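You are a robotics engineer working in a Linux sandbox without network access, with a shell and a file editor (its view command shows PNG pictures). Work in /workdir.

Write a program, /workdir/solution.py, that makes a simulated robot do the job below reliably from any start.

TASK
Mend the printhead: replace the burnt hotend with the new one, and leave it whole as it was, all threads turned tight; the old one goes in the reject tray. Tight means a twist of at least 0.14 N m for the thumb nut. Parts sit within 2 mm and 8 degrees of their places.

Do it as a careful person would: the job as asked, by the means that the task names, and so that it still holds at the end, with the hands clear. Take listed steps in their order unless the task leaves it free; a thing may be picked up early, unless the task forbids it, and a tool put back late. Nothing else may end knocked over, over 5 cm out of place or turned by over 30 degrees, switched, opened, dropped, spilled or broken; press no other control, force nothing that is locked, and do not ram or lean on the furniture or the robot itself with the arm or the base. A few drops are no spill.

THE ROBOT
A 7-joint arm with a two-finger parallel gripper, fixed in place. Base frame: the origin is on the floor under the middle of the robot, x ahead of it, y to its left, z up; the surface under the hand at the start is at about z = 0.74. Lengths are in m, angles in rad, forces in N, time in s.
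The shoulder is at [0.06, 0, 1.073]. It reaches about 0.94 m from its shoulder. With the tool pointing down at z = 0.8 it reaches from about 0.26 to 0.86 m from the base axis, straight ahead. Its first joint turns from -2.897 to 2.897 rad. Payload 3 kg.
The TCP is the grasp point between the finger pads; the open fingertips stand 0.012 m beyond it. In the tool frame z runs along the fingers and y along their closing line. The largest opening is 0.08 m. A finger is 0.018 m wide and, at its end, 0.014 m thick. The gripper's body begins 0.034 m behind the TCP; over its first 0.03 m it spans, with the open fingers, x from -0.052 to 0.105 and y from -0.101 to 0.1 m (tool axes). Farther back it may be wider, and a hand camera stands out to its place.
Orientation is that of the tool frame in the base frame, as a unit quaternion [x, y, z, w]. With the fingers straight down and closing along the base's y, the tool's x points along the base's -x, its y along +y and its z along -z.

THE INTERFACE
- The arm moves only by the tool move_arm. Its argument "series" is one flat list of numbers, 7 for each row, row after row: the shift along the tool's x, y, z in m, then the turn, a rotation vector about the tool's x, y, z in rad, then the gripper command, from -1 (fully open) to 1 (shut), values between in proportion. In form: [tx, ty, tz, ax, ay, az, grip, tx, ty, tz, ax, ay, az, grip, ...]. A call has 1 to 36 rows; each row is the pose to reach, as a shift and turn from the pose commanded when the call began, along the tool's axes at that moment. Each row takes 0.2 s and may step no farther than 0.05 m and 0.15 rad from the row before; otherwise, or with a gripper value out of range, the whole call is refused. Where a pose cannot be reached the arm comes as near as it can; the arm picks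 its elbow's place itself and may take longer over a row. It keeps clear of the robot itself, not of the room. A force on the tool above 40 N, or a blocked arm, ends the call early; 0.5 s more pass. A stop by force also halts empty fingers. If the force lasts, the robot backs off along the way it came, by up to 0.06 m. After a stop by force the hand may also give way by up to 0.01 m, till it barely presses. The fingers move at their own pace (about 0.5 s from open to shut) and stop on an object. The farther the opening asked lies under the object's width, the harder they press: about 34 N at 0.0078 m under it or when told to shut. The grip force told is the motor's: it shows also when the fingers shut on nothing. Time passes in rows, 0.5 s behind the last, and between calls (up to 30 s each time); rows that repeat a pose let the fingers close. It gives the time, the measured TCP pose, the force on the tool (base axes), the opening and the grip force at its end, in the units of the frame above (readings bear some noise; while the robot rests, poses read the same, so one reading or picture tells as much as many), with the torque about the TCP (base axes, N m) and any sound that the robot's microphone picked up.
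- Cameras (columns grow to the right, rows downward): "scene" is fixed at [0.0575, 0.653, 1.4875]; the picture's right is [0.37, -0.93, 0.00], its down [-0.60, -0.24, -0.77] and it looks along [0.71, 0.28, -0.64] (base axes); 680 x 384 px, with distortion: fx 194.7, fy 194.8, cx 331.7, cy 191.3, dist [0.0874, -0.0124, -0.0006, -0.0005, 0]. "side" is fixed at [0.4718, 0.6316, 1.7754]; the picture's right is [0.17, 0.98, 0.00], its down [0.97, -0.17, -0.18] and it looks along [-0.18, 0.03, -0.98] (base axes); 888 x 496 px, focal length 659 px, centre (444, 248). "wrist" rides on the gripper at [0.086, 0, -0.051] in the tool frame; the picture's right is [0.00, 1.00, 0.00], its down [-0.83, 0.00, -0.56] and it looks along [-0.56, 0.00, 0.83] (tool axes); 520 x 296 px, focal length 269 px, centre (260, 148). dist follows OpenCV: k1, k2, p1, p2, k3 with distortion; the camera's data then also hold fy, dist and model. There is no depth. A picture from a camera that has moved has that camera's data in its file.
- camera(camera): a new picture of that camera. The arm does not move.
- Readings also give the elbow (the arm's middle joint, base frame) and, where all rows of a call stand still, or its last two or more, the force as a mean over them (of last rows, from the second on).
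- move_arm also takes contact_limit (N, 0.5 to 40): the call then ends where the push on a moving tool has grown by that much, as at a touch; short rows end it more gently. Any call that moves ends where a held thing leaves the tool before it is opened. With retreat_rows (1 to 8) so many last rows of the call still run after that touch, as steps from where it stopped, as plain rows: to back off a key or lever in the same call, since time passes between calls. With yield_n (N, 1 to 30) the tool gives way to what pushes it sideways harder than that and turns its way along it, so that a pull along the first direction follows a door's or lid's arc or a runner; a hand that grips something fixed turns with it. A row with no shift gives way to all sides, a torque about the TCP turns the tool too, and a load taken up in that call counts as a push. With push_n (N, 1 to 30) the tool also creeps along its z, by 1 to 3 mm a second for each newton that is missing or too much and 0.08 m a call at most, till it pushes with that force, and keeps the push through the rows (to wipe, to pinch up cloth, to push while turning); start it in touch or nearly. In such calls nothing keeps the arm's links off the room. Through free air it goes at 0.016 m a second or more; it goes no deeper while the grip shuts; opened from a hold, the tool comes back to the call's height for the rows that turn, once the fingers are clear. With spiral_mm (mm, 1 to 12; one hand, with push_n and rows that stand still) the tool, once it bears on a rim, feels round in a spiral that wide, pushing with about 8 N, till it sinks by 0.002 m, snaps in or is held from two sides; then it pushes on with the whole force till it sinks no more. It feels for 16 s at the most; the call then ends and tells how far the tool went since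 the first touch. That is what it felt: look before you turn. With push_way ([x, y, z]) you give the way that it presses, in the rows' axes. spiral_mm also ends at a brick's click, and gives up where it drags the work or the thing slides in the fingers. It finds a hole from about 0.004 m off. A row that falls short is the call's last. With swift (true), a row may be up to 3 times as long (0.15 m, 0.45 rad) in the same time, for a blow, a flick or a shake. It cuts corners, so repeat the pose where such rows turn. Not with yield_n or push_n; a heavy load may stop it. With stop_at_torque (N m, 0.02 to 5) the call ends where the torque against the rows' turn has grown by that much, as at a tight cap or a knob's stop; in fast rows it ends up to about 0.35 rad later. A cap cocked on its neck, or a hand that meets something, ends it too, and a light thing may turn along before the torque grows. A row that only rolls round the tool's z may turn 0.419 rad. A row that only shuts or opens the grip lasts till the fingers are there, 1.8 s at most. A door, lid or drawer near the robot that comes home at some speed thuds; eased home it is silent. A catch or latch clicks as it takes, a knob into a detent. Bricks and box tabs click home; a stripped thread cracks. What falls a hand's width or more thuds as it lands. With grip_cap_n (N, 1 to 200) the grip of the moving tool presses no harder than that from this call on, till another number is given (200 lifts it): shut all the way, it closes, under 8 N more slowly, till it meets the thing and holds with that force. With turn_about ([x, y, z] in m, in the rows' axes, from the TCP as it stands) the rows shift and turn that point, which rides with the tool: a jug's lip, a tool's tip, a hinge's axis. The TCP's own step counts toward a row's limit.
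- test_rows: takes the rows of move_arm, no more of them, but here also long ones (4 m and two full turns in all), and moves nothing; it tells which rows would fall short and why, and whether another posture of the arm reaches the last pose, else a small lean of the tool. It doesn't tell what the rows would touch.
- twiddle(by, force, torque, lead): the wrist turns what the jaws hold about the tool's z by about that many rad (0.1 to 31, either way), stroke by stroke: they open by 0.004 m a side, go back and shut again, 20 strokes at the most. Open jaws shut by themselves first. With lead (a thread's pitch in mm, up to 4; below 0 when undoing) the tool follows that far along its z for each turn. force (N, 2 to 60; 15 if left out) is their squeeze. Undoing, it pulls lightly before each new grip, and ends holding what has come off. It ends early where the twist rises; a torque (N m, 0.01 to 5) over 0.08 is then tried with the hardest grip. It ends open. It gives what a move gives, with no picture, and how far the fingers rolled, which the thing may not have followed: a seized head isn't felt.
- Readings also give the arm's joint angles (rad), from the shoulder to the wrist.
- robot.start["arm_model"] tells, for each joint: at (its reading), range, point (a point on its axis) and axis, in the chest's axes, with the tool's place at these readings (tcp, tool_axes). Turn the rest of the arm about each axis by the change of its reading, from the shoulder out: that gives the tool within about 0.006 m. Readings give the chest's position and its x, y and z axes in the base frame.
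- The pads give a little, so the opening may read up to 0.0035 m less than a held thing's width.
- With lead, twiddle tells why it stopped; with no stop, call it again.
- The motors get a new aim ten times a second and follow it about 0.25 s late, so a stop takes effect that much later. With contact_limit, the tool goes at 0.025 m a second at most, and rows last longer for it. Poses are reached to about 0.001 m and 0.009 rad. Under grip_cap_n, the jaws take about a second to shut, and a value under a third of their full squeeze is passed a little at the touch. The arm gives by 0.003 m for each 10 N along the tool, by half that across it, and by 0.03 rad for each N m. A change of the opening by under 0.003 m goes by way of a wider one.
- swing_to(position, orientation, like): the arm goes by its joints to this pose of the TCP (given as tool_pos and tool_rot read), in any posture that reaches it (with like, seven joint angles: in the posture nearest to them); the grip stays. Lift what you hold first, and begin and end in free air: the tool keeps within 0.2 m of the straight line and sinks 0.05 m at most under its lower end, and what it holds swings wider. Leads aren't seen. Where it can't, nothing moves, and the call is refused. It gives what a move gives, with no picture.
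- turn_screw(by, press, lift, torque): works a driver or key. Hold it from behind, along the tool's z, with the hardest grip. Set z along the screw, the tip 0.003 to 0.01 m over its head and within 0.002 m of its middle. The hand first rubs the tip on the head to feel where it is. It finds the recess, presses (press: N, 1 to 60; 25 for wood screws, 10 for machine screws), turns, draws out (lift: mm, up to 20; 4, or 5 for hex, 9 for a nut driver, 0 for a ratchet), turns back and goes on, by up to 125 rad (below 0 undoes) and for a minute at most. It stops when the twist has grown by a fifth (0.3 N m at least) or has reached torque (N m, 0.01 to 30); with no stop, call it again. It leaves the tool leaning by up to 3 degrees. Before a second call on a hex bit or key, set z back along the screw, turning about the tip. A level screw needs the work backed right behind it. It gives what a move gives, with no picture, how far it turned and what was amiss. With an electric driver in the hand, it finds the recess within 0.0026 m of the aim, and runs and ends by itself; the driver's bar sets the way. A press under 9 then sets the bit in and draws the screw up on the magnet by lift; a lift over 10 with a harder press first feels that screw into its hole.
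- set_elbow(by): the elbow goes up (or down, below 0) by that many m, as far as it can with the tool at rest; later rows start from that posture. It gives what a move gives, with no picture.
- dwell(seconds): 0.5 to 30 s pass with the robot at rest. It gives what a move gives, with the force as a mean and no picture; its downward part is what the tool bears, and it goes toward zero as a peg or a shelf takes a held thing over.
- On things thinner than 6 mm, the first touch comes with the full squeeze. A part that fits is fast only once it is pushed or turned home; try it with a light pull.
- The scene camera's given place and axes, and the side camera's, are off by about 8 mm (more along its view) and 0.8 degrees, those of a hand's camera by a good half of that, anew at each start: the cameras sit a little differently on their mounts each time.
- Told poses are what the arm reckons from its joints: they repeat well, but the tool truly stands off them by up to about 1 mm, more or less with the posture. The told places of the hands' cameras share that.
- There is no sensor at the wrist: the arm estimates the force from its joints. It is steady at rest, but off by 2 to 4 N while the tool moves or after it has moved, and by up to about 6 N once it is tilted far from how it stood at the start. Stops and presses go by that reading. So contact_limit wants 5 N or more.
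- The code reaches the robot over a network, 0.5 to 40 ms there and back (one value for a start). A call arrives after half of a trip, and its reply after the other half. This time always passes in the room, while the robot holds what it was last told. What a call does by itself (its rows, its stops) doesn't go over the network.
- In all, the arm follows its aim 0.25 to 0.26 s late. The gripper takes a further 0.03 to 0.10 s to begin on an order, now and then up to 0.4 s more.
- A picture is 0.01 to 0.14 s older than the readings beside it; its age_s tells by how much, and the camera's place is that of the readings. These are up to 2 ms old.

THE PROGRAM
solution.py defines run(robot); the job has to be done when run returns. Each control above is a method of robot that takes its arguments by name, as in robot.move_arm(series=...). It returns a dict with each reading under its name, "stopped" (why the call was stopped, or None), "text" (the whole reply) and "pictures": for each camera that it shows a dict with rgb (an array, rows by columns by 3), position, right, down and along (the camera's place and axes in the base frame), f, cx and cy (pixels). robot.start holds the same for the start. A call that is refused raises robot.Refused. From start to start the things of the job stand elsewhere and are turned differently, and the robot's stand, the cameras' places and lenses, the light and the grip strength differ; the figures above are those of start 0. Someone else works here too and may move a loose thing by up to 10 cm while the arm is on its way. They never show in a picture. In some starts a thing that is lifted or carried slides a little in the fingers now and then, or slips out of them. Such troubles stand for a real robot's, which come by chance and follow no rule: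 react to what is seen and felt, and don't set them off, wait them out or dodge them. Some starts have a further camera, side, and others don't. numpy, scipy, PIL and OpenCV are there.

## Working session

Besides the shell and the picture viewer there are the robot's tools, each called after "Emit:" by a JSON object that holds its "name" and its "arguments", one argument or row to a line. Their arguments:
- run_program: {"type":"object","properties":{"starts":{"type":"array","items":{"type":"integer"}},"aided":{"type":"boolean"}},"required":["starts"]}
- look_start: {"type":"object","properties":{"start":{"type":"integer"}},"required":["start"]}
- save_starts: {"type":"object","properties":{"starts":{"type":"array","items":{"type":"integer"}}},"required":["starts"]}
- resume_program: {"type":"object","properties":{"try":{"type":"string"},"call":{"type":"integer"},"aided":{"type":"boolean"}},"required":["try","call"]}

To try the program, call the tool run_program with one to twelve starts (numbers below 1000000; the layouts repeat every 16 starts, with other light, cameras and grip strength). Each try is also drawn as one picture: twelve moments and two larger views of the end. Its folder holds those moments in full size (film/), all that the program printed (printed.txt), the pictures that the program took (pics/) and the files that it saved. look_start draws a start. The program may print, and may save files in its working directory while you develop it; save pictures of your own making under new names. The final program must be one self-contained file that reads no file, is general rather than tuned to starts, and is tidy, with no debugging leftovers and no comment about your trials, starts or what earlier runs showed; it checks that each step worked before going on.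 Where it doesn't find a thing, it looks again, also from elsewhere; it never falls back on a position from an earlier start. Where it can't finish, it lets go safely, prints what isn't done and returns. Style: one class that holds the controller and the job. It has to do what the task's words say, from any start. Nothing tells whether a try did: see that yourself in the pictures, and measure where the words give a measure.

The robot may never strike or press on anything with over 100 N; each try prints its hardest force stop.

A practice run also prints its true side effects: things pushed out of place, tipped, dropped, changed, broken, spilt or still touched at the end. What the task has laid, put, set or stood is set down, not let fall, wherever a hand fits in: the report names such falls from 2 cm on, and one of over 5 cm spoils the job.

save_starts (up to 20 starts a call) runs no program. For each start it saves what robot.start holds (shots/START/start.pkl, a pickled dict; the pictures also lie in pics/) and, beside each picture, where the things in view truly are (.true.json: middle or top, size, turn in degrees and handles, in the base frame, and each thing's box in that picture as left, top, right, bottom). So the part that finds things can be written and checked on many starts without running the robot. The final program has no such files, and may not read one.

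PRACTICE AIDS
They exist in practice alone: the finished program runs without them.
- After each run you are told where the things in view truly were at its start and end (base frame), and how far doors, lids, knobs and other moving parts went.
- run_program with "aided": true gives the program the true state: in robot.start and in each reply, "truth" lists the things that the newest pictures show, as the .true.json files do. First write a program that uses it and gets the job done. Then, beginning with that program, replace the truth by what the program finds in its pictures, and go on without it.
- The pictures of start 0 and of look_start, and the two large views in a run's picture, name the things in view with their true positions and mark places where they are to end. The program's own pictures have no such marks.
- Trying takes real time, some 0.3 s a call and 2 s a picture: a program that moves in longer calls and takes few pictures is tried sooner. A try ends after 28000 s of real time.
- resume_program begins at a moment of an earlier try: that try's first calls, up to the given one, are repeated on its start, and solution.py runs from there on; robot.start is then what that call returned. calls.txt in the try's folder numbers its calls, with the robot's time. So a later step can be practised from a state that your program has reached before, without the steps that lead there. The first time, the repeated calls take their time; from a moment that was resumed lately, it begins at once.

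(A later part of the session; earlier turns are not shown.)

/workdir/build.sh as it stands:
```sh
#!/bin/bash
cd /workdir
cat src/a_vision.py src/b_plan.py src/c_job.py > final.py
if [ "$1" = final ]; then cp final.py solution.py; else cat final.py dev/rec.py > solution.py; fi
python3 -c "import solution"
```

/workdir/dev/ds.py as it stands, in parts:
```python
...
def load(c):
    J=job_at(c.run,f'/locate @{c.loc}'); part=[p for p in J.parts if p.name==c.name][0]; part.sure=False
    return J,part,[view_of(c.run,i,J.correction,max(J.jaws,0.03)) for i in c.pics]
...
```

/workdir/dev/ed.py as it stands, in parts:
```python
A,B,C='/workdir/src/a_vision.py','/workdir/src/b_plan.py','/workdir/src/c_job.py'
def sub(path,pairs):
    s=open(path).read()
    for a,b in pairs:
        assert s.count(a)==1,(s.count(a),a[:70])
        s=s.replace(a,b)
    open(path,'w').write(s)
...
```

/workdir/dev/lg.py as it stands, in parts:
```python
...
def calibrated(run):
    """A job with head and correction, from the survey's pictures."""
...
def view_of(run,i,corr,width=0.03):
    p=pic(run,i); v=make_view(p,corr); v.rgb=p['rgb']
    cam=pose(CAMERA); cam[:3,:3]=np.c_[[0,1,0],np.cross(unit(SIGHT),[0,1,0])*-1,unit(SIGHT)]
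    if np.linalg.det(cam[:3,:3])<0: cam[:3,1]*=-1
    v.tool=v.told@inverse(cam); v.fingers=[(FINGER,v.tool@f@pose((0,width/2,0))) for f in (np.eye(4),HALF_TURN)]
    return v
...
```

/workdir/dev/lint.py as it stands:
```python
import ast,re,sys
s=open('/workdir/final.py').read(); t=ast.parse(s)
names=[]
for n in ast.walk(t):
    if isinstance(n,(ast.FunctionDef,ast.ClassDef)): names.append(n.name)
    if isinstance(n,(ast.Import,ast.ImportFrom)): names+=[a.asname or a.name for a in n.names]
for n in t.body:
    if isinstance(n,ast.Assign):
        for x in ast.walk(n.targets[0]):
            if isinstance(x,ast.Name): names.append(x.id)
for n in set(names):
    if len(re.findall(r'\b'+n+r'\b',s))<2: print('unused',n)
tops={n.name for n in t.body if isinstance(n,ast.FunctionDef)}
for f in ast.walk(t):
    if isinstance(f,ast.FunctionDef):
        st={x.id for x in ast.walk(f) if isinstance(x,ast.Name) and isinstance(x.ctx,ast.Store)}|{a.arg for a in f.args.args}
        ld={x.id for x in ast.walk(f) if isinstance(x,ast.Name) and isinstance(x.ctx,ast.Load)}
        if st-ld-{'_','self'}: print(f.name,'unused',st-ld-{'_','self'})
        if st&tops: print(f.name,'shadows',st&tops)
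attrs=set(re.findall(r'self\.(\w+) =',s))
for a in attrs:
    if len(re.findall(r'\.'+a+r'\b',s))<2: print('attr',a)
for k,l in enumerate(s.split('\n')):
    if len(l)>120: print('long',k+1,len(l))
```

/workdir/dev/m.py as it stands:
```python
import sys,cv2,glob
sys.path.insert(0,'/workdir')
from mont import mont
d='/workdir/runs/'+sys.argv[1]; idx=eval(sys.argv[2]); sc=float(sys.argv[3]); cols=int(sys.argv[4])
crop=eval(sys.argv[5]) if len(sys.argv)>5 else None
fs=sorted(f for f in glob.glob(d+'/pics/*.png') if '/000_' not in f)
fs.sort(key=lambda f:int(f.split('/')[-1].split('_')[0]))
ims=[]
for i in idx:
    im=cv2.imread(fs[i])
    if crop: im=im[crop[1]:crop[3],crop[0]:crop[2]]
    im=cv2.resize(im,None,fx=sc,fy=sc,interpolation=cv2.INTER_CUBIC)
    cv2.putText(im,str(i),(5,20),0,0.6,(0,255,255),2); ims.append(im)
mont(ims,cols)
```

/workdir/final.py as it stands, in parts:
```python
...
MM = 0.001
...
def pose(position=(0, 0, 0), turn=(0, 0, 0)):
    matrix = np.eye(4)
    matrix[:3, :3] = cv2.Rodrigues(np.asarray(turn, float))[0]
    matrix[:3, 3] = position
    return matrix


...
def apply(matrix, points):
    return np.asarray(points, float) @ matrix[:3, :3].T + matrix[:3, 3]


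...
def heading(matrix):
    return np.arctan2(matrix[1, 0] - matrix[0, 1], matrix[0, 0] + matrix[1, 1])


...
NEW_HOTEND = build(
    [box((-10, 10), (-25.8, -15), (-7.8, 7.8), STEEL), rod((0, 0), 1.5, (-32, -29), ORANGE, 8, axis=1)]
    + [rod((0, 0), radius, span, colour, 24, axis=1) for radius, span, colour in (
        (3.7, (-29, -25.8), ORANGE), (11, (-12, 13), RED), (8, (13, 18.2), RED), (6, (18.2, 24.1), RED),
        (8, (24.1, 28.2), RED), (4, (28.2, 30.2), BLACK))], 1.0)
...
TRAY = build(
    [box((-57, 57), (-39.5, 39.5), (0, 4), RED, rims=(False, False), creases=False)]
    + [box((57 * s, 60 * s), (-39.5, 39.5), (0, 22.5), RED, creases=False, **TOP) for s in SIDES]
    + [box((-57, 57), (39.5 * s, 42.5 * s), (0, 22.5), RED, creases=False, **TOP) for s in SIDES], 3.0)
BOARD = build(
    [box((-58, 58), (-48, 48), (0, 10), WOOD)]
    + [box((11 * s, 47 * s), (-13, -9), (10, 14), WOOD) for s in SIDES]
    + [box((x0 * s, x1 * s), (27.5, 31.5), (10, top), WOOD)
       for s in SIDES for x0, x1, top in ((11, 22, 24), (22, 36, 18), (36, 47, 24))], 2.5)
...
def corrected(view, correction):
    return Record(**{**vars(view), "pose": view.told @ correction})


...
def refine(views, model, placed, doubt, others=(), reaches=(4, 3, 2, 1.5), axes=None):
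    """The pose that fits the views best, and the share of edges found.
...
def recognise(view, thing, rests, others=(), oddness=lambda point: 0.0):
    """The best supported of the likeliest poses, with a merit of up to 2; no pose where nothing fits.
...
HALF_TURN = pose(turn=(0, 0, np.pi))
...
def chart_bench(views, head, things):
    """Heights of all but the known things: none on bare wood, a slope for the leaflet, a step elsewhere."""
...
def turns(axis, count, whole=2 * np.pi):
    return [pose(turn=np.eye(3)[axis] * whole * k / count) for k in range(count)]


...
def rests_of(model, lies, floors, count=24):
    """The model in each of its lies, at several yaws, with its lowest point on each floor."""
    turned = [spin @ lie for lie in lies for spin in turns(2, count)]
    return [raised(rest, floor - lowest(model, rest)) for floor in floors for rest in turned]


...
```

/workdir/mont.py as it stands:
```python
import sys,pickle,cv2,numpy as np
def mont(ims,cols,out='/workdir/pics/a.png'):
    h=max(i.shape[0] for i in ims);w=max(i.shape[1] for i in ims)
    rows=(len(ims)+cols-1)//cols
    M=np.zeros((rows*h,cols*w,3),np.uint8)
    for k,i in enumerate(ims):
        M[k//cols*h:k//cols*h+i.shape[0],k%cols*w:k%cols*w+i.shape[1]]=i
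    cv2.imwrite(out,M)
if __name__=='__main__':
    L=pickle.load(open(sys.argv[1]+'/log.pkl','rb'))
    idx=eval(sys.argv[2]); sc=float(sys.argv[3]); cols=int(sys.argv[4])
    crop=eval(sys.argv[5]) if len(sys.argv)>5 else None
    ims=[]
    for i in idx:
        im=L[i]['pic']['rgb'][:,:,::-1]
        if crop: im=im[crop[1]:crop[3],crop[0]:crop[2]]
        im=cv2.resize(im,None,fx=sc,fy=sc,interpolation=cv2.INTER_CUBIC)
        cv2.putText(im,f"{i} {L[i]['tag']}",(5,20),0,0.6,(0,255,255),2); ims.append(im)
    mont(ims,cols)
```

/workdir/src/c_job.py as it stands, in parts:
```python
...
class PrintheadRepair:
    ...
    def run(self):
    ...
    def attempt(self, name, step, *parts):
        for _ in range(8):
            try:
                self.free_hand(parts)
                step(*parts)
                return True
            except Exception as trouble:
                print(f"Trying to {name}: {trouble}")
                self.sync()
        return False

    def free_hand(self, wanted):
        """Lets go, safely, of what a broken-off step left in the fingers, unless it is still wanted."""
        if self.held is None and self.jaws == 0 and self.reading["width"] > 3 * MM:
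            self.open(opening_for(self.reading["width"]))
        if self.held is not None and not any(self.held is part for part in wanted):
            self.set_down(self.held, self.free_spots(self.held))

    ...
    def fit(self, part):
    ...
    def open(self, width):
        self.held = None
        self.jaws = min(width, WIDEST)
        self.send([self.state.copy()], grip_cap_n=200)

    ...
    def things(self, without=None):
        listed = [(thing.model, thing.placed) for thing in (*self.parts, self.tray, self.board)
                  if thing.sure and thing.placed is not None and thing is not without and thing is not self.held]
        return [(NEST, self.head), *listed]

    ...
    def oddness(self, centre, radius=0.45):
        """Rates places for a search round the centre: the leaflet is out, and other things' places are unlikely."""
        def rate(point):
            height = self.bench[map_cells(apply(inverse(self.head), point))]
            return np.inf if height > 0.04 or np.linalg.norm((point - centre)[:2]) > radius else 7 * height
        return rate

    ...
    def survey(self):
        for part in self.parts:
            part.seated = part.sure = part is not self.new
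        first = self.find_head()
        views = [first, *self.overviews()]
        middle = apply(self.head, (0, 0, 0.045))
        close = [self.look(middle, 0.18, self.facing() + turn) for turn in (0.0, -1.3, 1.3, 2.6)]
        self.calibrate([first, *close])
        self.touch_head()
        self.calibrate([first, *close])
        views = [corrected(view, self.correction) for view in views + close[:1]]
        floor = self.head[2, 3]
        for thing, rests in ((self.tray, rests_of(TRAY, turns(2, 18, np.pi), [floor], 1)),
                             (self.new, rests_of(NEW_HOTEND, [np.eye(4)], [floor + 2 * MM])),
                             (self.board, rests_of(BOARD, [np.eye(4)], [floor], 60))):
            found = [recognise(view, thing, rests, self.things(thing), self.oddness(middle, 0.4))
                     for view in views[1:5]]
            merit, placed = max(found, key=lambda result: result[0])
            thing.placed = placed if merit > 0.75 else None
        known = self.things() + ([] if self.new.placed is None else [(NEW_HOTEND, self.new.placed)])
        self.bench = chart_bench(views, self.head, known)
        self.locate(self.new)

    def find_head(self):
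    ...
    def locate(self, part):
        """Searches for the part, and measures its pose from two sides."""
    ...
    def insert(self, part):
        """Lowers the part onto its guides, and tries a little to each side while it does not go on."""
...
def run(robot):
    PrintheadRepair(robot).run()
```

```bash
cd /workdir && cat > dev/t24.py <<'EOF'
"""Caches survey views (corrected) and the board's true pose for many runs."""
import sys,glob,json,pickle,os
sys.path.insert(0,'/workdir/dev')
from lg import *
truth={}
for f in glob.glob('/workdir/shots/*/pics/*.true.json')+glob.glob('/workdir/shots/*/*.true.json'):
    s=int(f.split('/')[3]); d=json.load(open(f))
    d=d if isinstance(d,list) else d.get('things',d)
    for t in d:
        if isinstance(t,dict) and t.get('name')=='hotend rest': truth.setdefault(s%16,[]).append((s,t))
for k in sorted(truth): print(k,{(tuple(t.get('middle')),t.get('turn',t.get('turned'))) for s,t in truth[k]})
print(truth[1][0] if 1 in truth else None)
EOF
python3 dev/t24.py
```

```text
Traceback (most recent call last):
  File "/workdir/dev/t24.py", line 11, in <module>
    for k in sorted(truth): print(k,{(tuple(t.get('middle')),t.get('turn',t.get('turned'))) for s,t in truth[k]})
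                                      ~~~~~^^^^^^^^^^^^^^^^^
TypeError: 'NoneType' object is not iterable
```

```bash
cd /workdir && grep -h -l "hotend rest" -r shots/*/pics/*.true.json | head -2; python3 - <<'EOF'
import json,glob
for f in glob.glob('/workdir/shots/1/pics/*.true.json'):
    d=json.load(open(f)); d=d if isinstance(d,list) else d.get('things',d)
    for t in d:
        if isinstance(t,dict) and t.get('name')=='hotend rest': print(t)
EOF
```

```text
shots/10/pics/000_scene.true.json
shots/10/pics/000_side.true.json
```

```bash
cd /workdir && python3 - <<'EOF'
import json,glob
truth={}
for f in glob.glob('/workdir/shots/*/pics/*.true.json'):
    s=int(f.split('/')[3]); d=json.load(open(f)); d=d if isinstance(d,list) else d.get('things',d)
    for t in d:
        if isinstance(t,dict) and t.get('name')=='hotend rest': truth.setdefault(s%16,[]).append(t)
for k in sorted(truth): print(k,len(truth[k]),truth[k][0])
EOF
```

```text
1 3 {'name': 'hotend rest', 'centre': [0.243, 0.446, 0.752], 'size': [0.116, 0.096, 0.024], 'yaw': -63.0, 'tilt': 0, 'foot_top_z': [0.74, 0.764]}
2 3 {'name': 'hotend rest', 'centre': [0.387, 0.756, 0.752], 'size': [0.116, 0.096, 0.024], 'yaw': -82.0, 'tilt': 0, 'foot_top_z': [0.74, 0.764], 'box': [384, 97, 470, 158]}
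3 6 {'name': 'hotend rest', 'centre': [0.45, 0.756, 0.752], 'size': [0.116, 0.096, 0.024], 'yaw': -55.0, 'tilt': 0, 'foot_top_z': [0.74, 0.764], 'box': [427, 73, 520, 164]}
4 3 {'name': 'hotend rest', 'centre': [0.315, 0.781, 0.752], 'size': [0.116, 0.096, 0.024], 'yaw': -45.0, 'tilt': 0, 'foot_top_z': [0.74, 0.764], 'box': [492, 42, 520, 113]}
7 3 {'name': 'hotend rest', 'centre': [0.725, 0.18, 0.752], 'size': [0.116, 0.096, 0.024], 'yaw': -90.0, 'tilt': 0, 'foot_top_z': [0.74, 0.764], 'box': [337, 129, 419, 177]}
10 3 {'name': 'hotend rest', 'centre': [0.336, 0.606, 0.752], 'size': [0.116, 0.096, 0.024], 'yaw': -12.0, 'tilt': 0, 'foot_top_z': [0.74, 0.764], 'box': [347, 0, 459, 82]}
11 6 {'name': 'hotend rest', 'centre': [0.19, 0.716, 0.752], 'size': [0.116, 0.096, 0.024], 'yaw': -57.0, 'tilt': 0, 'foot_top_z': [0.74, 0.764], 'box': [363, 0, 482, 94]}
12 3 {'name': 'hotend rest', 'centre': [0.21, 0.564, 0.752], 'size': [0.116, 0.096, 0.024], 'yaw': -47.0, 'tilt': 0, 'foot_top_z': [0.74, 0.764], 'box': [275, 53, 371, 142]}
13 6 {'name': 'hotend rest', 'centre': [0.285, 0.564, 0.752], 'size': [0.116, 0.096, 0.024], 'yaw': -83.0, 'tilt': 0, 'foot_top_z': [0.74, 0.764], 'box': [320, 163, 398, 214]}
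14 3 {'name': 'hotend rest', 'centre': [0.204, 0.667, 0.752], 'size': [0.116, 0.096, 0.024], 'yaw': -23.0, 'tilt': 0, 'foot_top_z': [0.74, 0.764], 'box': [378, 55, 487, 147]}
```

```bash
cd /workdir && cat > dev/t24.py <<'EOF'
"""Board recognition on the survey pictures of recorded runs."""
import sys,glob,json,pickle,os,time
os.environ['OMP_NUM_THREADS']='1'; os.environ['OPENBLAS_NUM_THREADS']='1'
sys.path.insert(0,'/workdir/dev')
from lg import *
cv2.setNumThreads(1)
TRUE={1:(.243,.446,-63),2:(.387,.756,-82),3:(.45,.756,-55),4:(.315,.781,-45),5:(.775,.33,-90),6:(.725,.18,-90),7:(.725,.18,-90),8:(.244,.64,-45),9:(.279,.746,-45),10:(.336,.606,-12),11:(.19,.716,-57),12:(.21,.564,-47),13:(.285,.564,-83),14:(.204,.667,-23),15:(.433,.75,-17)}
RUNS=[r for r in sorted(os.listdir('/workdir/runs')) if r[:3] in ('022','025','026','027','028','029','032')]
def scene(run):
    J=calibrated(run); views=[view_of(run,i,J.correction,0.08) for i in range(1,10)]
    c=f'/tmp/sv_{run}.pkl'; middle=apply(J.head,(0,0,0.045)); floor=J.head[2,3]
    if not os.path.exists(c):
        for thing,rests in ((J.tray,rests_of(TRAY,turns(2,18,np.pi),[floor],1)),(J.new,rests_of(NEW_HOTEND,[np.eye(4)],[floor+2*MM]))):
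            merit,placed=max([recognise(v,thing,rests,J.things(thing),J.oddness(middle,0.4)) for v in views[1:5]],key=lambda r:r[0])
            thing.placed=placed if merit>0.75 else None
        pickle.dump((J.tray.placed,J.new.placed),open(c,'wb'))
    J.tray.placed,J.new.placed=pickle.load(open(c,'rb')); return J,views,middle,floor
def err(run,p):
    t=TRUE.get(int(run.split('start')[1])%16)
    if p is None: return 'none'
    if t is None: return 'at %s %.0f'%(p[:2,3].round(3),np.degrees(heading(p)))
    return '%3.0fmm %4.0fdeg'%(1000*np.hypot(p[0,3]-t[0],p[1,3]-t[1]),(np.degrees(heading(p))-t[2]+180)%360-180)
def one(run):
    try:
        J,views,middle,floor=scene(run); rests=rests_of(BOARD,[np.eye(4)],[floor],60)
        found=[recognise(v,J.board,rests,J.things(J.board),J.oddness(middle,0.4)) for v in views[1:5]]
        m,p=max(found,key=lambda r:r[0])
        return f'{run} best {m:.2f} {err(run,p)} | '+' | '.join('%.2f %s'%(m,err(run,p)) for m,p in found)
    except Exception as e: return f'{run} ERROR {e!r}'
if __name__=='__main__':
    from multiprocessing import Pool
    with Pool(2) as P:
        for line in P.imap(one,sys.argv[1:] or RUNS): print(line,flush=True)
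EOF
time timeout 570 python3 dev/t24.py > /tmp/t24.txt; cat /tmp/t24.txt
```

```text
022_start16 best 1.19 at [0.302 0.761] -33 | 1.19 at [0.302 0.761] -33 | 0.99 at [0.301 0.76 ] -34 | 0.90 at [0.3  0.76] -32 | 1.14 at [0.302 0.761] -33
022_start17 best 1.09   1mm   -0deg | 1.09   1mm   -0deg | 0.99   1mm   -0deg | 0.55 none | 1.05   2mm   -0deg
022_start18 best 1.13   1mm    1deg | 1.13   1mm    1deg | 0.55 none | 0.55 none | 1.09   1mm   -0deg
022_start19 best 1.14   1mm   -0deg | 1.14   1mm   -0deg | 1.01   1mm   -1deg | 1.07   1mm   -0deg | 1.07   0mm   -0deg
022_start20 best 1.15   1mm   -1deg | 1.15   1mm   -1deg | 1.04   2mm    0deg | 1.00   3mm    1deg | 1.07   1mm   -1deg
022_start21 best 1.25   1mm   -0deg | 1.25   1mm   -0deg | 1.14   2mm    0deg | 0.92   1mm    1deg | 1.18   2mm   -0deg
022_start23 best 1.23   0mm   -0deg | 1.23   0mm   -0deg | 1.17   1mm   -0deg | 0.89   1mm   -0deg | 1.08   1mm    0deg
022_start24 best 1.18   1mm   -0deg | 1.18   1mm   -0deg | 1.11   2mm    0deg | 0.94   3mm    0deg | 1.10   1mm   -0deg
022_start26 best 0.96   2mm   -0deg | 0.96   2mm   -0deg | 0.80   4mm   -0deg | 0.55 none | 0.72  17mm  179deg
022_start27 best 1.03   1mm   -1deg | 1.03   1mm   -1deg | 0.99   2mm   -1deg | 0.55 none | 0.96   1mm   -1deg
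022_start28 best 1.04   1mm   -0deg | 1.04   1mm   -0deg | 0.96   3mm   -0deg | 0.83   4mm   -0deg | 0.62   6mm   -0deg
022_start30 best 1.15   1mm   -0deg | 1.15   1mm   -0deg | 0.98   4mm    0deg | 0.69  34mm   90deg | 1.09   0mm   -0deg
025_start32 best 1.08 at [0.3   0.761] -34 | 1.00 at [0.3   0.762] -34 | 0.97 at [0.299 0.761] -34 | 0.90 at [0.299 0.761] -33 | 1.08 at [0.3   0.761] -34
025_start33 best 0.93   3mm   -1deg | 0.87   1mm   -1deg | 0.80   1mm   -1deg | 0.55 none | 0.93   3mm   -1deg
025_start34 best 1.05   1mm    1deg | 1.05   1mm    1deg | 0.74   2mm    0deg | 0.68   2mm    0deg | 1.03   1mm   -1deg
025_start35 best 0.98   1mm   -1deg | 0.98   1mm   -1deg | 0.55 none | 0.55 none | 0.75   2mm    1deg
025_start38 best 1.29   1mm   -0deg | 1.29   1mm   -0deg | 1.18   3mm    0deg | 0.55 none | 1.24   0mm    0deg
025_start39 best 1.32   1mm    0deg | 1.31   1mm   -0deg | 1.20   2mm   -0deg | 0.55 none | 1.32   1mm    0deg
025_start41 best 1.09   1mm   -0deg | 1.00   1mm    0deg | 1.09   1mm   -0deg | 0.71   6mm   -0deg | 1.00   1mm   -0deg
025_start42 best 1.03   1mm   -0deg | 0.83   1mm    0deg | 1.03   1mm   -0deg | 0.77  63mm -180deg | 0.96   1mm   -0deg
025_start44 best 1.14   0mm   -0deg | 1.14   0mm   -0deg | 0.97   2mm   -0deg | 0.55 none | 0.55 none
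025_start45 best 1.06   4mm   -1deg | 0.83   1mm   -1deg | 0.87   1mm   -0deg | 1.06   4mm   -1deg | 0.58  72mm  180deg
025_start46 best 1.06   3mm   -0deg | 1.01   1mm   -0deg | 1.06   3mm   -0deg | 0.70  30mm   90deg | 1.01   1mm   -0deg
025_start47 best 1.06   2mm   -0deg | 1.06   2mm   -0deg | 0.55 none | 0.98   1mm    0deg | 0.87   2mm    0deg
026_start32 best 1.05 at [0.3   0.761] -34 | 0.99 at [0.3   0.762] -34 | 1.02 at [0.299 0.761] -34 | 0.91 at [0.298 0.762] -33 | 1.05 at [0.3   0.761] -34
026_start34 best 1.06   1mm    0deg | 1.05   1mm    0deg | 0.77   1mm    0deg | 0.67   1mm    0deg | 1.06   1mm    0deg
026_start38 best 1.31   1mm    0deg | 1.31   1mm    0deg | 1.25   3mm   -0deg | 0.88   3mm    1deg | 1.19   0mm   -0deg
026_start39 best 1.35   1mm    0deg | 1.35   1mm    0deg | 1.18   2mm    0deg | 0.62   9mm   -4deg | 1.18   0mm    0deg
026_start41 best 1.10   1mm   -0deg | 1.03   1mm   -0deg | 1.10   1mm   -0deg | 0.81   1mm    0deg | 1.04   1mm   -0deg
026_start44 best 1.15   0mm   -0deg | 1.15   0mm   -0deg | 0.93   4mm   -0deg | 0.55 none | 0.55 none
026_start45 best 0.69   2mm   -2deg | 0.69   2mm   -2deg | 0.55 none | 0.55 none | 0.60  66mm  179deg
026_start46 best 1.11   4mm   -0deg | 0.97   1mm   -0deg | 1.11   4mm   -0deg | 0.68  26mm   81deg | 1.02   1mm   -0deg
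026_start48 best 1.04 at [0.302 0.761] -33 | 1.04 at [0.302 0.761] -33 | 0.96 at [0.3   0.759] -36 | 0.98 at [0.299 0.761] -34 | 0.99 at [0.301 0.761] -34
026_start49 best 1.17   2mm   -1deg | 1.17   2mm   -1deg | 1.01   0mm   -1deg | 0.55 none | 0.99   2mm    0deg
026_start52 best 1.17   1mm   -0deg | 1.17   1mm   -0deg | 1.13   2mm   -0deg | 0.88   2mm    0deg | 1.14   1mm    0deg
026_start53 best 1.14   2mm    0deg | 1.10   1mm    0deg | 1.14   2mm    0deg | 0.81   2mm    1deg | 1.09   1mm    0deg
027_start112 best 1.07 at [0.301 0.76 ] -34 | 1.04 at [0.301 0.76 ] -34 | 1.00 at [0.3   0.761] -34 | 0.94 at [0.299 0.761] -33 | 1.07 at [0.301 0.76 ] -34
027_start113 best 0.99   0mm    1deg | 0.99   0mm    1deg | 0.83   3mm    0deg | 0.55 none | 0.96   2mm    0deg
027_start114 best 0.92   1mm    0deg | 0.87   2mm    1deg | 0.92   1mm    0deg | 0.81   2mm    0deg | 0.64   1mm    0deg
027_start115 best 1.14   2mm   -0deg | 1.14   2mm   -0deg | 0.72  23mm -180deg | 1.04   2mm   -0deg | 1.02   1mm   -1deg
027_start116 best 1.06   0mm    0deg | 1.05   0mm   -0deg | 0.55 none | 0.99   3mm   -0deg | 1.06   0mm    0deg
027_start117 best 1.23   1mm   -0deg | 1.09   1mm   -0deg | 1.18   2mm   -0deg | 0.90   2mm    0deg | 1.23   1mm   -0deg
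027_start118 best 1.17   0mm   -0deg | 1.05   0mm   -0deg | 1.17   1mm   -0deg | 0.85   2mm    0deg | 1.17   0mm   -0deg
027_start119 best 1.19   2mm    0deg | 1.16   1mm    0deg | 1.19   2mm    0deg | 0.93   2mm    1deg | 1.15   1mm    0deg
027_start121 best 1.09   2mm   -0deg | 1.01   1mm   -0deg | 1.09   2mm   -0deg | 0.65   4mm    0deg | 0.88   1mm    0deg
027_start122 best 0.97   2mm   -0deg | 0.97   2mm   -0deg | 0.55 none | 0.57  26mm   90deg | 0.91   2mm   -0deg
027_start125 best 0.85   3mm    0deg | 0.74   1mm   -1deg | 0.85   3mm    0deg | 0.59  57mm   91deg | 0.84   1mm   -0deg
027_start127 best 1.13   2mm    0deg | 1.13   2mm    0deg | 0.87   1mm   -1deg | 1.05   1mm   -0deg | 1.01   1mm   -0deg
028_start128 best 0.96 at [0.301 0.761] -33 | 0.91 at [0.301 0.761] -33 | 0.96 at [0.301 0.761] -33 | 0.85 at [0.3   0.761] -32 | 0.88 at [0.301 0.761] -34
028_start129 best 0.95   3mm   -0deg | 0.92   1mm    1deg | 0.85   2mm   -0deg | 0.55 none | 0.95   3mm   -0deg
028_start131 best 1.18   0mm   -1deg | 1.18   0mm   -1deg | 1.03   1mm   -0deg | 0.99   2mm   -0deg | 1.05   0mm   -1deg
028_start132 best 1.21   1mm   -0deg | 1.18   1mm    0deg | 1.21   1mm   -0deg | 0.55 none | 1.19   1mm   -0deg
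028_start133 best 1.24   1mm   -0deg | 1.24   1mm   -0deg | 1.16   1mm    0deg | 0.94   1mm    1deg | 1.20   2mm    0deg
028_start134 best 1.32   1mm   -0deg | 1.07   0mm    1deg | 1.23   2mm   -0deg | 0.93   2mm   -2deg | 1.32   1mm   -0deg
028_start136 ERROR RuntimeError('the views of the printhead do not agree')
028_start137 best 1.25   1mm   -0deg | 1.25   1mm   -0deg | 1.21   3mm   -0deg | 0.99   3mm   -0deg | 1.25   1mm   -0deg
028_start138 best 0.95   2mm    0deg | 0.59  16mm -180deg | 0.95   2mm    0deg | 0.55 none | 0.57  17mm  180deg
real	9m30.015s
user	0m0.365s
sys	0m0.054s
```

```bash
cd /workdir && time timeout 570 python3 dev/t24.py $(ls runs | grep -E "^(029|032)_") 028_start139 028_start140 028_start142 > /tmp/t24b.txt; cat /tmp/t24b.txt; grep -n "hotend rest" runs/026_start45/trace.txt | head; cat runs/026_start45/printed.txt; cat runs/028_start136/printed.txt
```

```text
029_start200 best 1.12   5mm    0deg | 1.02   2mm    1deg | 1.12   5mm    0deg | 0.85   4mm    1deg | 1.08   1mm    1deg
029_start201 best 0.97   2mm    0deg | 0.97   1mm   -0deg | 0.97   2mm    0deg | 0.68   3mm   -3deg | 0.97   1mm   -0deg
029_start202 best 0.98  23mm -180deg | 0.90   1mm    0deg | 0.55 none | 0.98  23mm -180deg | 0.55 none
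029_start203 best 1.19   0mm   -0deg | 1.19   0mm   -0deg | 1.07   2mm   -1deg | 0.90  18mm  179deg | 1.15   1mm   -1deg
029_start204 best 0.94   0mm   -0deg | 0.94   0mm   -0deg | 0.92   2mm   -1deg | 0.55 none | 0.55 none
029_start205 best 0.86   2mm   -0deg | 0.82   0mm   -0deg | 0.86   2mm   -0deg | 0.56  54mm   90deg | 0.85   0mm   -0deg
029_start206 best 1.07   1mm    0deg | 1.07   1mm    0deg | 0.88   2mm    1deg | 0.69  16mm   84deg | 1.04   1mm    0deg
029_start207 best 1.09   1mm   -0deg | 1.09   1mm   -0deg | 0.79   1mm   -1deg | 1.00   3mm   -0deg | 1.00   1mm    0deg
029_start208 best 1.15 at [0.299 0.762] -34 | 1.13 at [0.3   0.761] -34 | 1.15 at [0.299 0.762] -34 | 1.00 at [0.298 0.762] -33 | 1.08 at [0.3   0.761] -34
029_start209 best 0.92   3mm   -0deg | 0.84   1mm    0deg | 0.76   2mm   -0deg | 0.55 none | 0.92   3mm   -0deg
029_start210 best 1.26   1mm    0deg | 1.26   1mm    0deg | 0.84   1mm    0deg | 0.55 none | 1.21   1mm    0deg
029_start211 best 1.21   1mm   -1deg | 1.21   1mm   -1deg | 0.99   0mm   -1deg | 1.06   0mm   -0deg | 1.10   1mm   -1deg
032_start212 best 1.16   1mm   -0deg | 1.10   1mm   -0deg | 1.13   3mm   -0deg | 0.69   4mm   -0deg | 1.16   1mm   -0deg
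032_start213 best 1.21   1mm   -0deg | 1.21   1mm   -0deg | 1.14   2mm   -0deg | 0.86   2mm    0deg | 1.17   1mm    0deg
032_start214 best 1.34   1mm   -0deg | 1.34   1mm   -0deg | 1.15   1mm   -0deg | 0.95   1mm    0deg | 1.26   1mm   -0deg
032_start215 best 1.16   0mm    0deg | 1.12   1mm   -0deg | 1.13   2mm    0deg | 0.65   4mm   -6deg | 1.16   0mm    0deg
032_start216 ERROR RuntimeError('the views of the printhead do not agree')
032_start217 best 1.18   1mm   -0deg | 1.18   1mm   -0deg | 1.16   1mm   -0deg | 0.90   3mm   -0deg | 1.10   1mm   -0deg
032_start218 best 0.88   2mm   -0deg | 0.88   2mm   -0deg | 0.55 none | 0.75  21mm   90deg | 0.68  18mm  180deg
032_start219 best 1.00   2mm   -0deg | 0.88   0mm   -1deg | 0.89   3mm    0deg | 1.00   2mm   -0deg | 0.88   2mm   -0deg
032_start220 best 0.73   1mm   -0deg | 0.73   1mm   -0deg | 0.64  18mm  179deg | 0.63  19mm  180deg | 0.55 none
032_start221 best 0.89   0mm   -1deg | 0.79   1mm   -0deg | 0.76   4mm   -0deg | 0.55 none | 0.89   0mm   -1deg
032_start222 best 1.14   2mm   -0deg | 1.10   1mm    0deg | 1.14   2mm   -0deg | 0.70  25mm  -90deg | 1.01   1mm    0deg
032_start223 best 1.08   2mm    0deg | 1.08   2mm    0deg | 0.83   2mm   -1deg | 1.00   2mm   -0deg | 0.96   2mm    0deg
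028_start139 best 1.08   1mm   -1deg | 1.08   1mm   -1deg | 0.89   2mm   -1deg | 0.55 none | 1.06   1mm   -1deg
028_start140 best 0.96   1mm   -0deg | 0.96   1mm   -0deg | 0.89   1mm   -0deg | 0.77   5mm   -0deg | 0.55 none
028_start142 best 1.17   2mm   -0deg | 0.98   0mm   -0deg | 1.17   2mm   -0deg | 0.55 none | 0.90  18mm  180deg
39:  recognise(., hotend rest, [60], [8], <function PrintheadRepair.oddness.<local) = (0.6927, pose([-137.4, -85.5, -0.8] zxy [-39.5, 0.8, -0.1]))
40:  recognise(., hotend rest, [60], [8], <function PrintheadRepair.oddness.<local) = (0.55, None)
41:  recognise(., hotend rest, [60], [8], <function PrintheadRepair.oddness.<local) = (0.55, None)
42:  recognise(., hotend rest, [60], [8], <function PrintheadRepair.oddness.<local) = (0.6217, pose([-149.8, -100.5, -0.0] zxy [142.2, -0.7, 0.2]))
(injected drop of cowl )
Trying to take off the cowl: the cowl slipped out of the fingers
(injected drop of new hotend )
Trying to fit the new hotend: the new hotend slipped out of the fingers
Trying to fit the new hotend: something is in the way under the new hotend
Trying to fit the new hotend: something is in the way under the new hotend
Trying to fit the new hotend: the new hotend slipped out of the fingers
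Trying to fit the cowl: something is in the way under the cowl
The printhead is mended.
(injected drop of clamp )
Trying to take off the clamp: the clamp slipped out of the fingers
(injected drop of cowl )
Trying to fit the cowl: the cowl slipped out of the fingers
(injected drop of front thumb nut )
Trying to fit the front thumb nut: the front thumb nut slipped out of the fingers
The printhead is mended.
real	4m39.487s
user	9m0.659s
sys	0m5.026s
```

```bash
cd /workdir && ls runs/032_start216/pics | sed -n 7,30p | grep png | tr '\n' ' '; cat > dev/t25.py <<'EOF'
"""Joint support of board candidates over all survey views."""
from t24 import *
def cands(run,J,views,middle,floor):
    c=f'/tmp/bc_{run}.pkl'
    if not os.path.exists(c):
        rests=rests_of(BOARD,[np.eye(4)],[floor],60)
        pickle.dump([recognise(v,J.board,rests,J.things(J.board),J.oddness(middle,0.4)) for v in views[1:5]],open(c,'wb'))
    return pickle.load(open(c,'rb'))
def one(run):
    try:
        J,views,middle,floor=scene(run); found=cands(run,J,views,middle,floor)
        others=J.things(J.board)+([] if J.new.placed is None else [(NEW_HOTEND,J.new.placed)])
        out=[]
        for m,p in found:
            if p is None: continue
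            q,s=refine(views,BOARD,p,(3,3,0.3,0.1,0.1,3),others)
            out.append('%.2f/%.2f %s'%(m,s,err(run,q)))
        return f'{run} '+' | '.join(out)
    except Exception as e: return f'{run} ERROR {e!r}'
if __name__=='__main__':
    from multiprocessing import Pool
    with Pool(2) as P:
        for line in P.imap(one,sys.argv[1:] or RUNS): print(line,flush=True)
EOF
time timeout 570 python3 dev/t25.py 032_start220 026_start45 029_start202 032_start218 032_start221 029_start203 029_start205 029_start206 032_start222 028_start138 028_start142 027_start115 027_start122 027_start125 026_start46 025_start42 025_start45 025_start46 022_start26 022_start30 025_start35 027_start114 029_start209 032_start214 032_start215 029_start204
```

```text
001_scene.png 003_wrist.png 006_wrist.png 009_wrist.png 011_wrist.png 013_wrist.png 016_wrist.png 018_wrist.png 020_wrist.png 023_wrist.png 025_wrist.png 036_wrist.png 032_start220 0.73/0.46   1mm   -0deg | 0.64/0.31  17mm  180deg | 0.63/0.27  18mm -180deg
026_start45 0.69/0.55   1mm   -1deg | 0.60/0.12  65mm  178deg
029_start202 0.90/0.61   1mm   -0deg | 0.98/0.34  23mm  180deg
032_start218 0.88/0.62   2mm    0deg | 0.75/0.20  22mm   90deg | 0.68/0.44  18mm  180deg
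032_start221 0.79/0.56   1mm    0deg | 0.76/0.54   2mm   -0deg | 0.89/0.55   1mm   -0deg
029_start203 1.19/0.73   1mm   -0deg | 1.07/0.71   1mm   -0deg | 0.90/0.45  17mm  180deg | 1.15/0.73   1mm   -0deg
029_start205 0.82/0.53   1mm    0deg | 0.86/0.53   1mm    0deg | 0.56/0.11  53mm   90deg | 0.85/0.53   1mm    0deg
029_start206 1.07/0.66   1mm   -0deg | 0.88/0.64   0mm    0deg | 0.69/0.18  14mm   86deg | 1.04/0.66   1mm    0deg
032_start222 1.10/0.69   1mm    0deg | 1.14/0.69   1mm    0deg | 0.70/0.18  25mm  -90deg | 1.01/0.69   1mm   -0deg
028_start138 0.59/0.34  17mm  180deg | 0.95/0.47   1mm    0deg | 0.57/0.34  17mm  180deg
028_start142 0.98/0.63   1mm   -0deg | 1.17/0.63   1mm   -0deg | 0.90/0.34  20mm  180deg
027_start115 1.14/0.62   1mm   -0deg | 0.72/0.37  23mm -180deg | 1.04/0.62   2mm   -0deg | 1.02/0.63   1mm   -0deg
027_start122 0.97/0.59   2mm   -0deg | 0.57/0.17  26mm   90deg | 0.91/0.59   2mm   -0deg
027_start125 0.74/0.47   1mm   -0deg | 0.85/0.47   2mm    0deg | 0.59/0.12  56mm   92deg | 0.84/0.45   1mm   -0deg
026_start46 0.97/0.56   1mm   -0deg | 1.11/0.53   2mm   -0deg | 0.68/0.14  25mm   83deg | 1.02/0.55   1mm   -0deg
025_start42 0.83/0.57   1mm   -0deg | 1.03/0.57   1mm   -0deg | 0.77/0.17  63mm -180deg | 0.96/0.57   1mm   -0deg
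025_start45 0.83/0.59   1mm   -1deg | 0.87/0.57   1mm   -0deg | 1.06/0.58   2mm   -1deg | 0.58/0.10  72mm  179deg
025_start46 1.01/0.57   1mm   -0deg | 1.06/0.54   2mm   -0deg | 0.70/0.12  29mm   90deg | 1.01/0.56   1mm   -0deg
022_start26 0.96/0.64   1mm   -0deg | 0.80/0.59   1mm   -0deg | 0.72/0.46  17mm  179deg
022_start30 1.15/0.68   1mm   -0deg | 0.98/0.65   1mm   -0deg | 0.69/0.12  33mm   90deg | 1.09/0.68   1mm   -0deg
025_start35 0.98/0.62   1mm   -1deg | 0.75/0.56   1mm   -0deg
027_start114 0.87/0.47   1mm    1deg | 0.92/0.48   1mm    1deg | 0.81/0.47   1mm    1deg | 0.64/0.48   1mm    1deg
029_start209 0.84/0.46   1mm   -0deg | 0.76/0.46   1mm   -0deg | 0.92/0.45   1mm   -0deg
032_start214 1.34/0.70   0mm   -0deg | 1.15/0.70   0mm    0deg | 0.95/0.69   0mm    0deg | 1.26/0.69   0mm   -0deg
032_start215 1.12/0.59   1mm    0deg | 1.13/0.58   1mm    0deg | 0.65/0.36   2mm   -3deg | 1.16/0.58   1mm    0deg
029_start204 0.94/0.55   1mm   -1deg | 0.92/0.53   2mm   -1deg
real	2m6.056s
user	4m7.966s
sys	0m0.537s
```

```bash
cd /workdir && python3 - <<'EOF'
import sys
sys.path.insert(0, 'dev')
from ed import sub
sub('src/c_job.py', [('''        views = [corrected(view, self.correction) for view in views + close[:1]]
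        floor = self.head[2, 3]
        for thing, rests in ((self.tray, rests_of(TRAY, turns(2, 18, np.pi), [floor], 1)),
                             (self.new, rests_of(NEW_HOTEND, [np.eye(4)], [floor + 2 * MM])),
                             (self.board, rests_of(BOARD, [np.eye(4)], [floor], 60))):
            found = [recognise(view, thing, rests, self.things(thing), self.oddness(middle, 0.4))
                     for view in views[1:5]]
            merit, placed = max(found, key=lambda result: result[0])
            thing.placed = placed if merit > 0.75 else None
        known = self.things() + ([] if self.new.placed is None else [(NEW_HOTEND, self.new.placed)])
        self.bench = chart_bench(views, self.head, known)
        self.locate(self.new)
''', '''        views = [corrected(view, self.correction) for view in views + close]
        floor = self.head[2, 3]
        for thing, rests in ((self.tray, rests_of(TRAY, turns(2, 18, np.pi), [floor], 1)),
                             (self.new, rests_of(NEW_HOTEND, [np.eye(4)], [floor + 2 * MM]))):
            found = [recognise(view, thing, rests, self.things(thing), self.oddness(middle, 0.4))
                     for view in views[1:5]]
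            merit, placed = max(found, key=lambda result: result[0])
            thing.placed, thing.sure = placed if merit > 0.75 else None, True
        self.find_board(views)
        self.bench = chart_bench(views[:6], self.head, self.things())
        self.locate(self.new)

    def find_board(self, views):
        """The wooden rest hardly stands out from the bench, so what one view suggests is judged by them all."""
        rests, others = rests_of(BOARD, [np.eye(4)], [self.head[2, 3]], 60), self.things(self.board)
        fits = [(None, 0.25)]
        for view in views[1:] + views[:1]:
            _, placed = recognise(view, self.board, rests, others, self.oddness(self.head[:3, 3], 0.4))
            if placed is not None:
                ways = [placed, placed @ pose((0, 18 * MM, 0)) @ HALF_TURN]
                fits += [refine(views, BOARD, way, (3, 3, 0.3, 0.1, 0.1, 3), others) for way in ways]
            self.board.placed, support = max(fits, key=lambda fit: fit[1])
            if support > 0.5:
                return
'''), ('''        for _ in range(8):
            try:
                self.free_hand(parts)''', '''        for _ in range(12):
            try:
                self.free_hand(parts)''')])
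EOF
cat src/a_vision.py src/b_plan.py src/c_job.py > final.py
cat > dev/t26.py <<'EOF'
"""find_board on the survey pictures of recorded runs."""
from t24 import *
def one(run):
    try:
        J,views,middle,floor=scene(run); J.new.sure=True; t=time.process_time(); J.find_board(views)
        return f'{run} {err(run,J.board.placed)} {time.process_time()-t:.0f}s'
    except Exception as e: return f'{run} ERROR {e!r}'
if __name__=='__main__':
    from multiprocessing import Pool
    with Pool(2) as P:
        for line in P.imap(one,sys.argv[1:] or [r for r in RUNS if r not in('028_start136','032_start216')]): print(line,flush=True)
EOF
time timeout 570 python3 dev/t26.py | paste - - -
```

```text
022_start16 at [0.301 0.76 ] -33 2s	022_start17   0mm   -0deg 2s	022_start18   1mm    0deg 2s
022_start19   1mm   -0deg 2s	022_start20   1mm   -0deg 2s	022_start21   1mm    0deg 2s
022_start23   1mm   -0deg 2s	022_start24   1mm    0deg 2s	022_start26   1mm   -0deg 2s
022_start27   2mm   -0deg 2s	022_start28   2mm   -0deg 2s	022_start30   1mm   -0deg 2s
025_start32 at [0.299 0.761] -34 3s	025_start33   2mm   -1deg 29s	025_start34   1mm    0deg 11s
025_start35   1mm   -1deg 3s	025_start38   1mm    0deg 3s	025_start39   1mm    0deg 3s
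025_start41   0mm    0deg 3s	025_start42   1mm   -0deg 3s	025_start44   1mm   -0deg 3s
025_start45   1mm   -1deg 3s	025_start46   1mm   -0deg 3s	025_start47   1mm   -0deg 3s
026_start32 at [0.299 0.761] -34 2s	026_start34   1mm    1deg 29s	026_start38   1mm    0deg 3s
026_start39   1mm    0deg 3s	026_start41   0mm    0deg 3s	026_start44   1mm   -0deg 3s
026_start45   1mm   -1deg 2s	026_start46   1mm   -0deg 3s	026_start48 at [0.3   0.761] -34 2s
026_start49   1mm   -1deg 2s	026_start52   1mm    0deg 2s	026_start53   1mm    0deg 2s
027_start112 at [0.3  0.76] -34 2s	027_start113   1mm    0deg 25s	027_start114   1mm    1deg 23s
027_start115   1mm   -0deg 2s	027_start116   1mm    0deg 2s	027_start117   1mm   -0deg 2s
027_start118   1mm    0deg 2s	027_start119   1mm    0deg 2s	027_start121   1mm    0deg 2s
027_start122   2mm   -0deg 2s	027_start125   1mm    0deg 28s	027_start127   1mm   -0deg 2s
028_start128 at [0.3   0.761] -33 2s	028_start129   1mm    0deg 25s	028_start131   0mm   -1deg 2s
028_start132   1mm    0deg 2s	028_start133   1mm    0deg 2s	028_start134   1mm   -0deg 2s
028_start137   1mm    0deg 2s	028_start138   1mm    0deg 26s	028_start139   1mm   -1deg 2s
028_start140   0mm   -0deg 2s	028_start142   1mm   -0deg 2s	029_start200   3mm    0deg 27s
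029_start201   1mm    0deg 2s	029_start202   1mm   -0deg 2s	029_start203   1mm   -0deg 2s
029_start204   1mm   -1deg 2s	029_start205   1mm    0deg 2s	029_start206   1mm   -0deg 2s
029_start207   2mm   -0deg 3s	029_start208 at [0.299 0.761] -34 3s	029_start209   1mm   -0deg 29s
029_start210   0mm    0deg 3s	029_start211   0mm   -1deg 3s	032_start212   2mm    0deg 2s
032_start213   0mm   -0deg 3s	032_start214   0mm   -0deg 3s	032_start215   1mm    0deg 3s
032_start217   0mm   -0deg 3s	032_start218   2mm    0deg 2s	032_start219   2mm   -0deg 2s
032_start220   1mm   -0deg 18s	032_start221   1mm   -0deg 2s	032_start222   1mm    0deg 1s
032_start223   2mm   -0deg 1s		
real	4m4.311s
user	7m50.230s
sys	0m1.009s
```

```bash
cd /workdir && grep -c camera runs/032_start219/calls.txt && python3 dev/m.py 032_start219 "list(range(29,65))" 0.62 6
```

```text
89
```

View /workdir/pics/a.png

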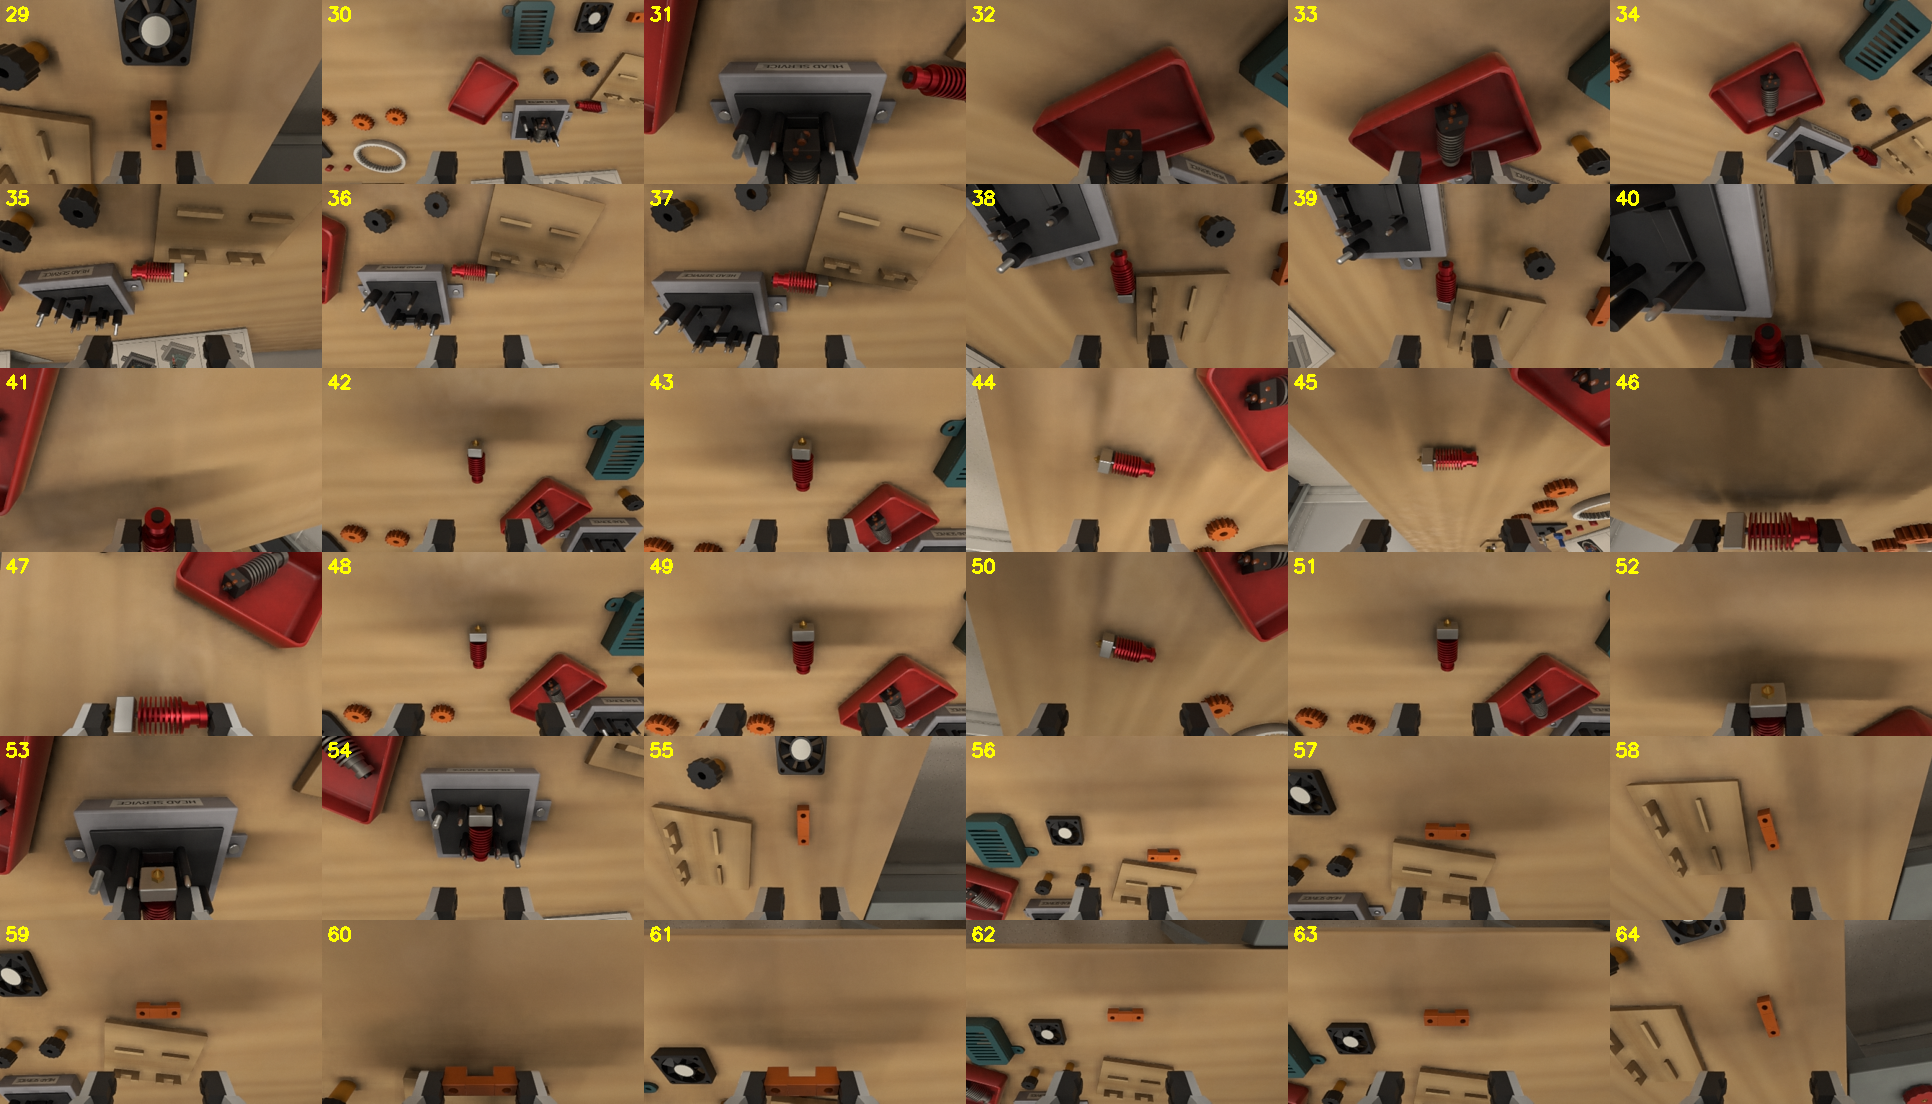

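```bash
cd /workdir && ./build.sh final && python3 dev/lint.py; awk 'length>120' solution.py | wc -l; md5sum solution.py
```

```text
unused __init__
0
b0ddaac4001b6c3f32d7bc7d1be1f296  solution.py
```

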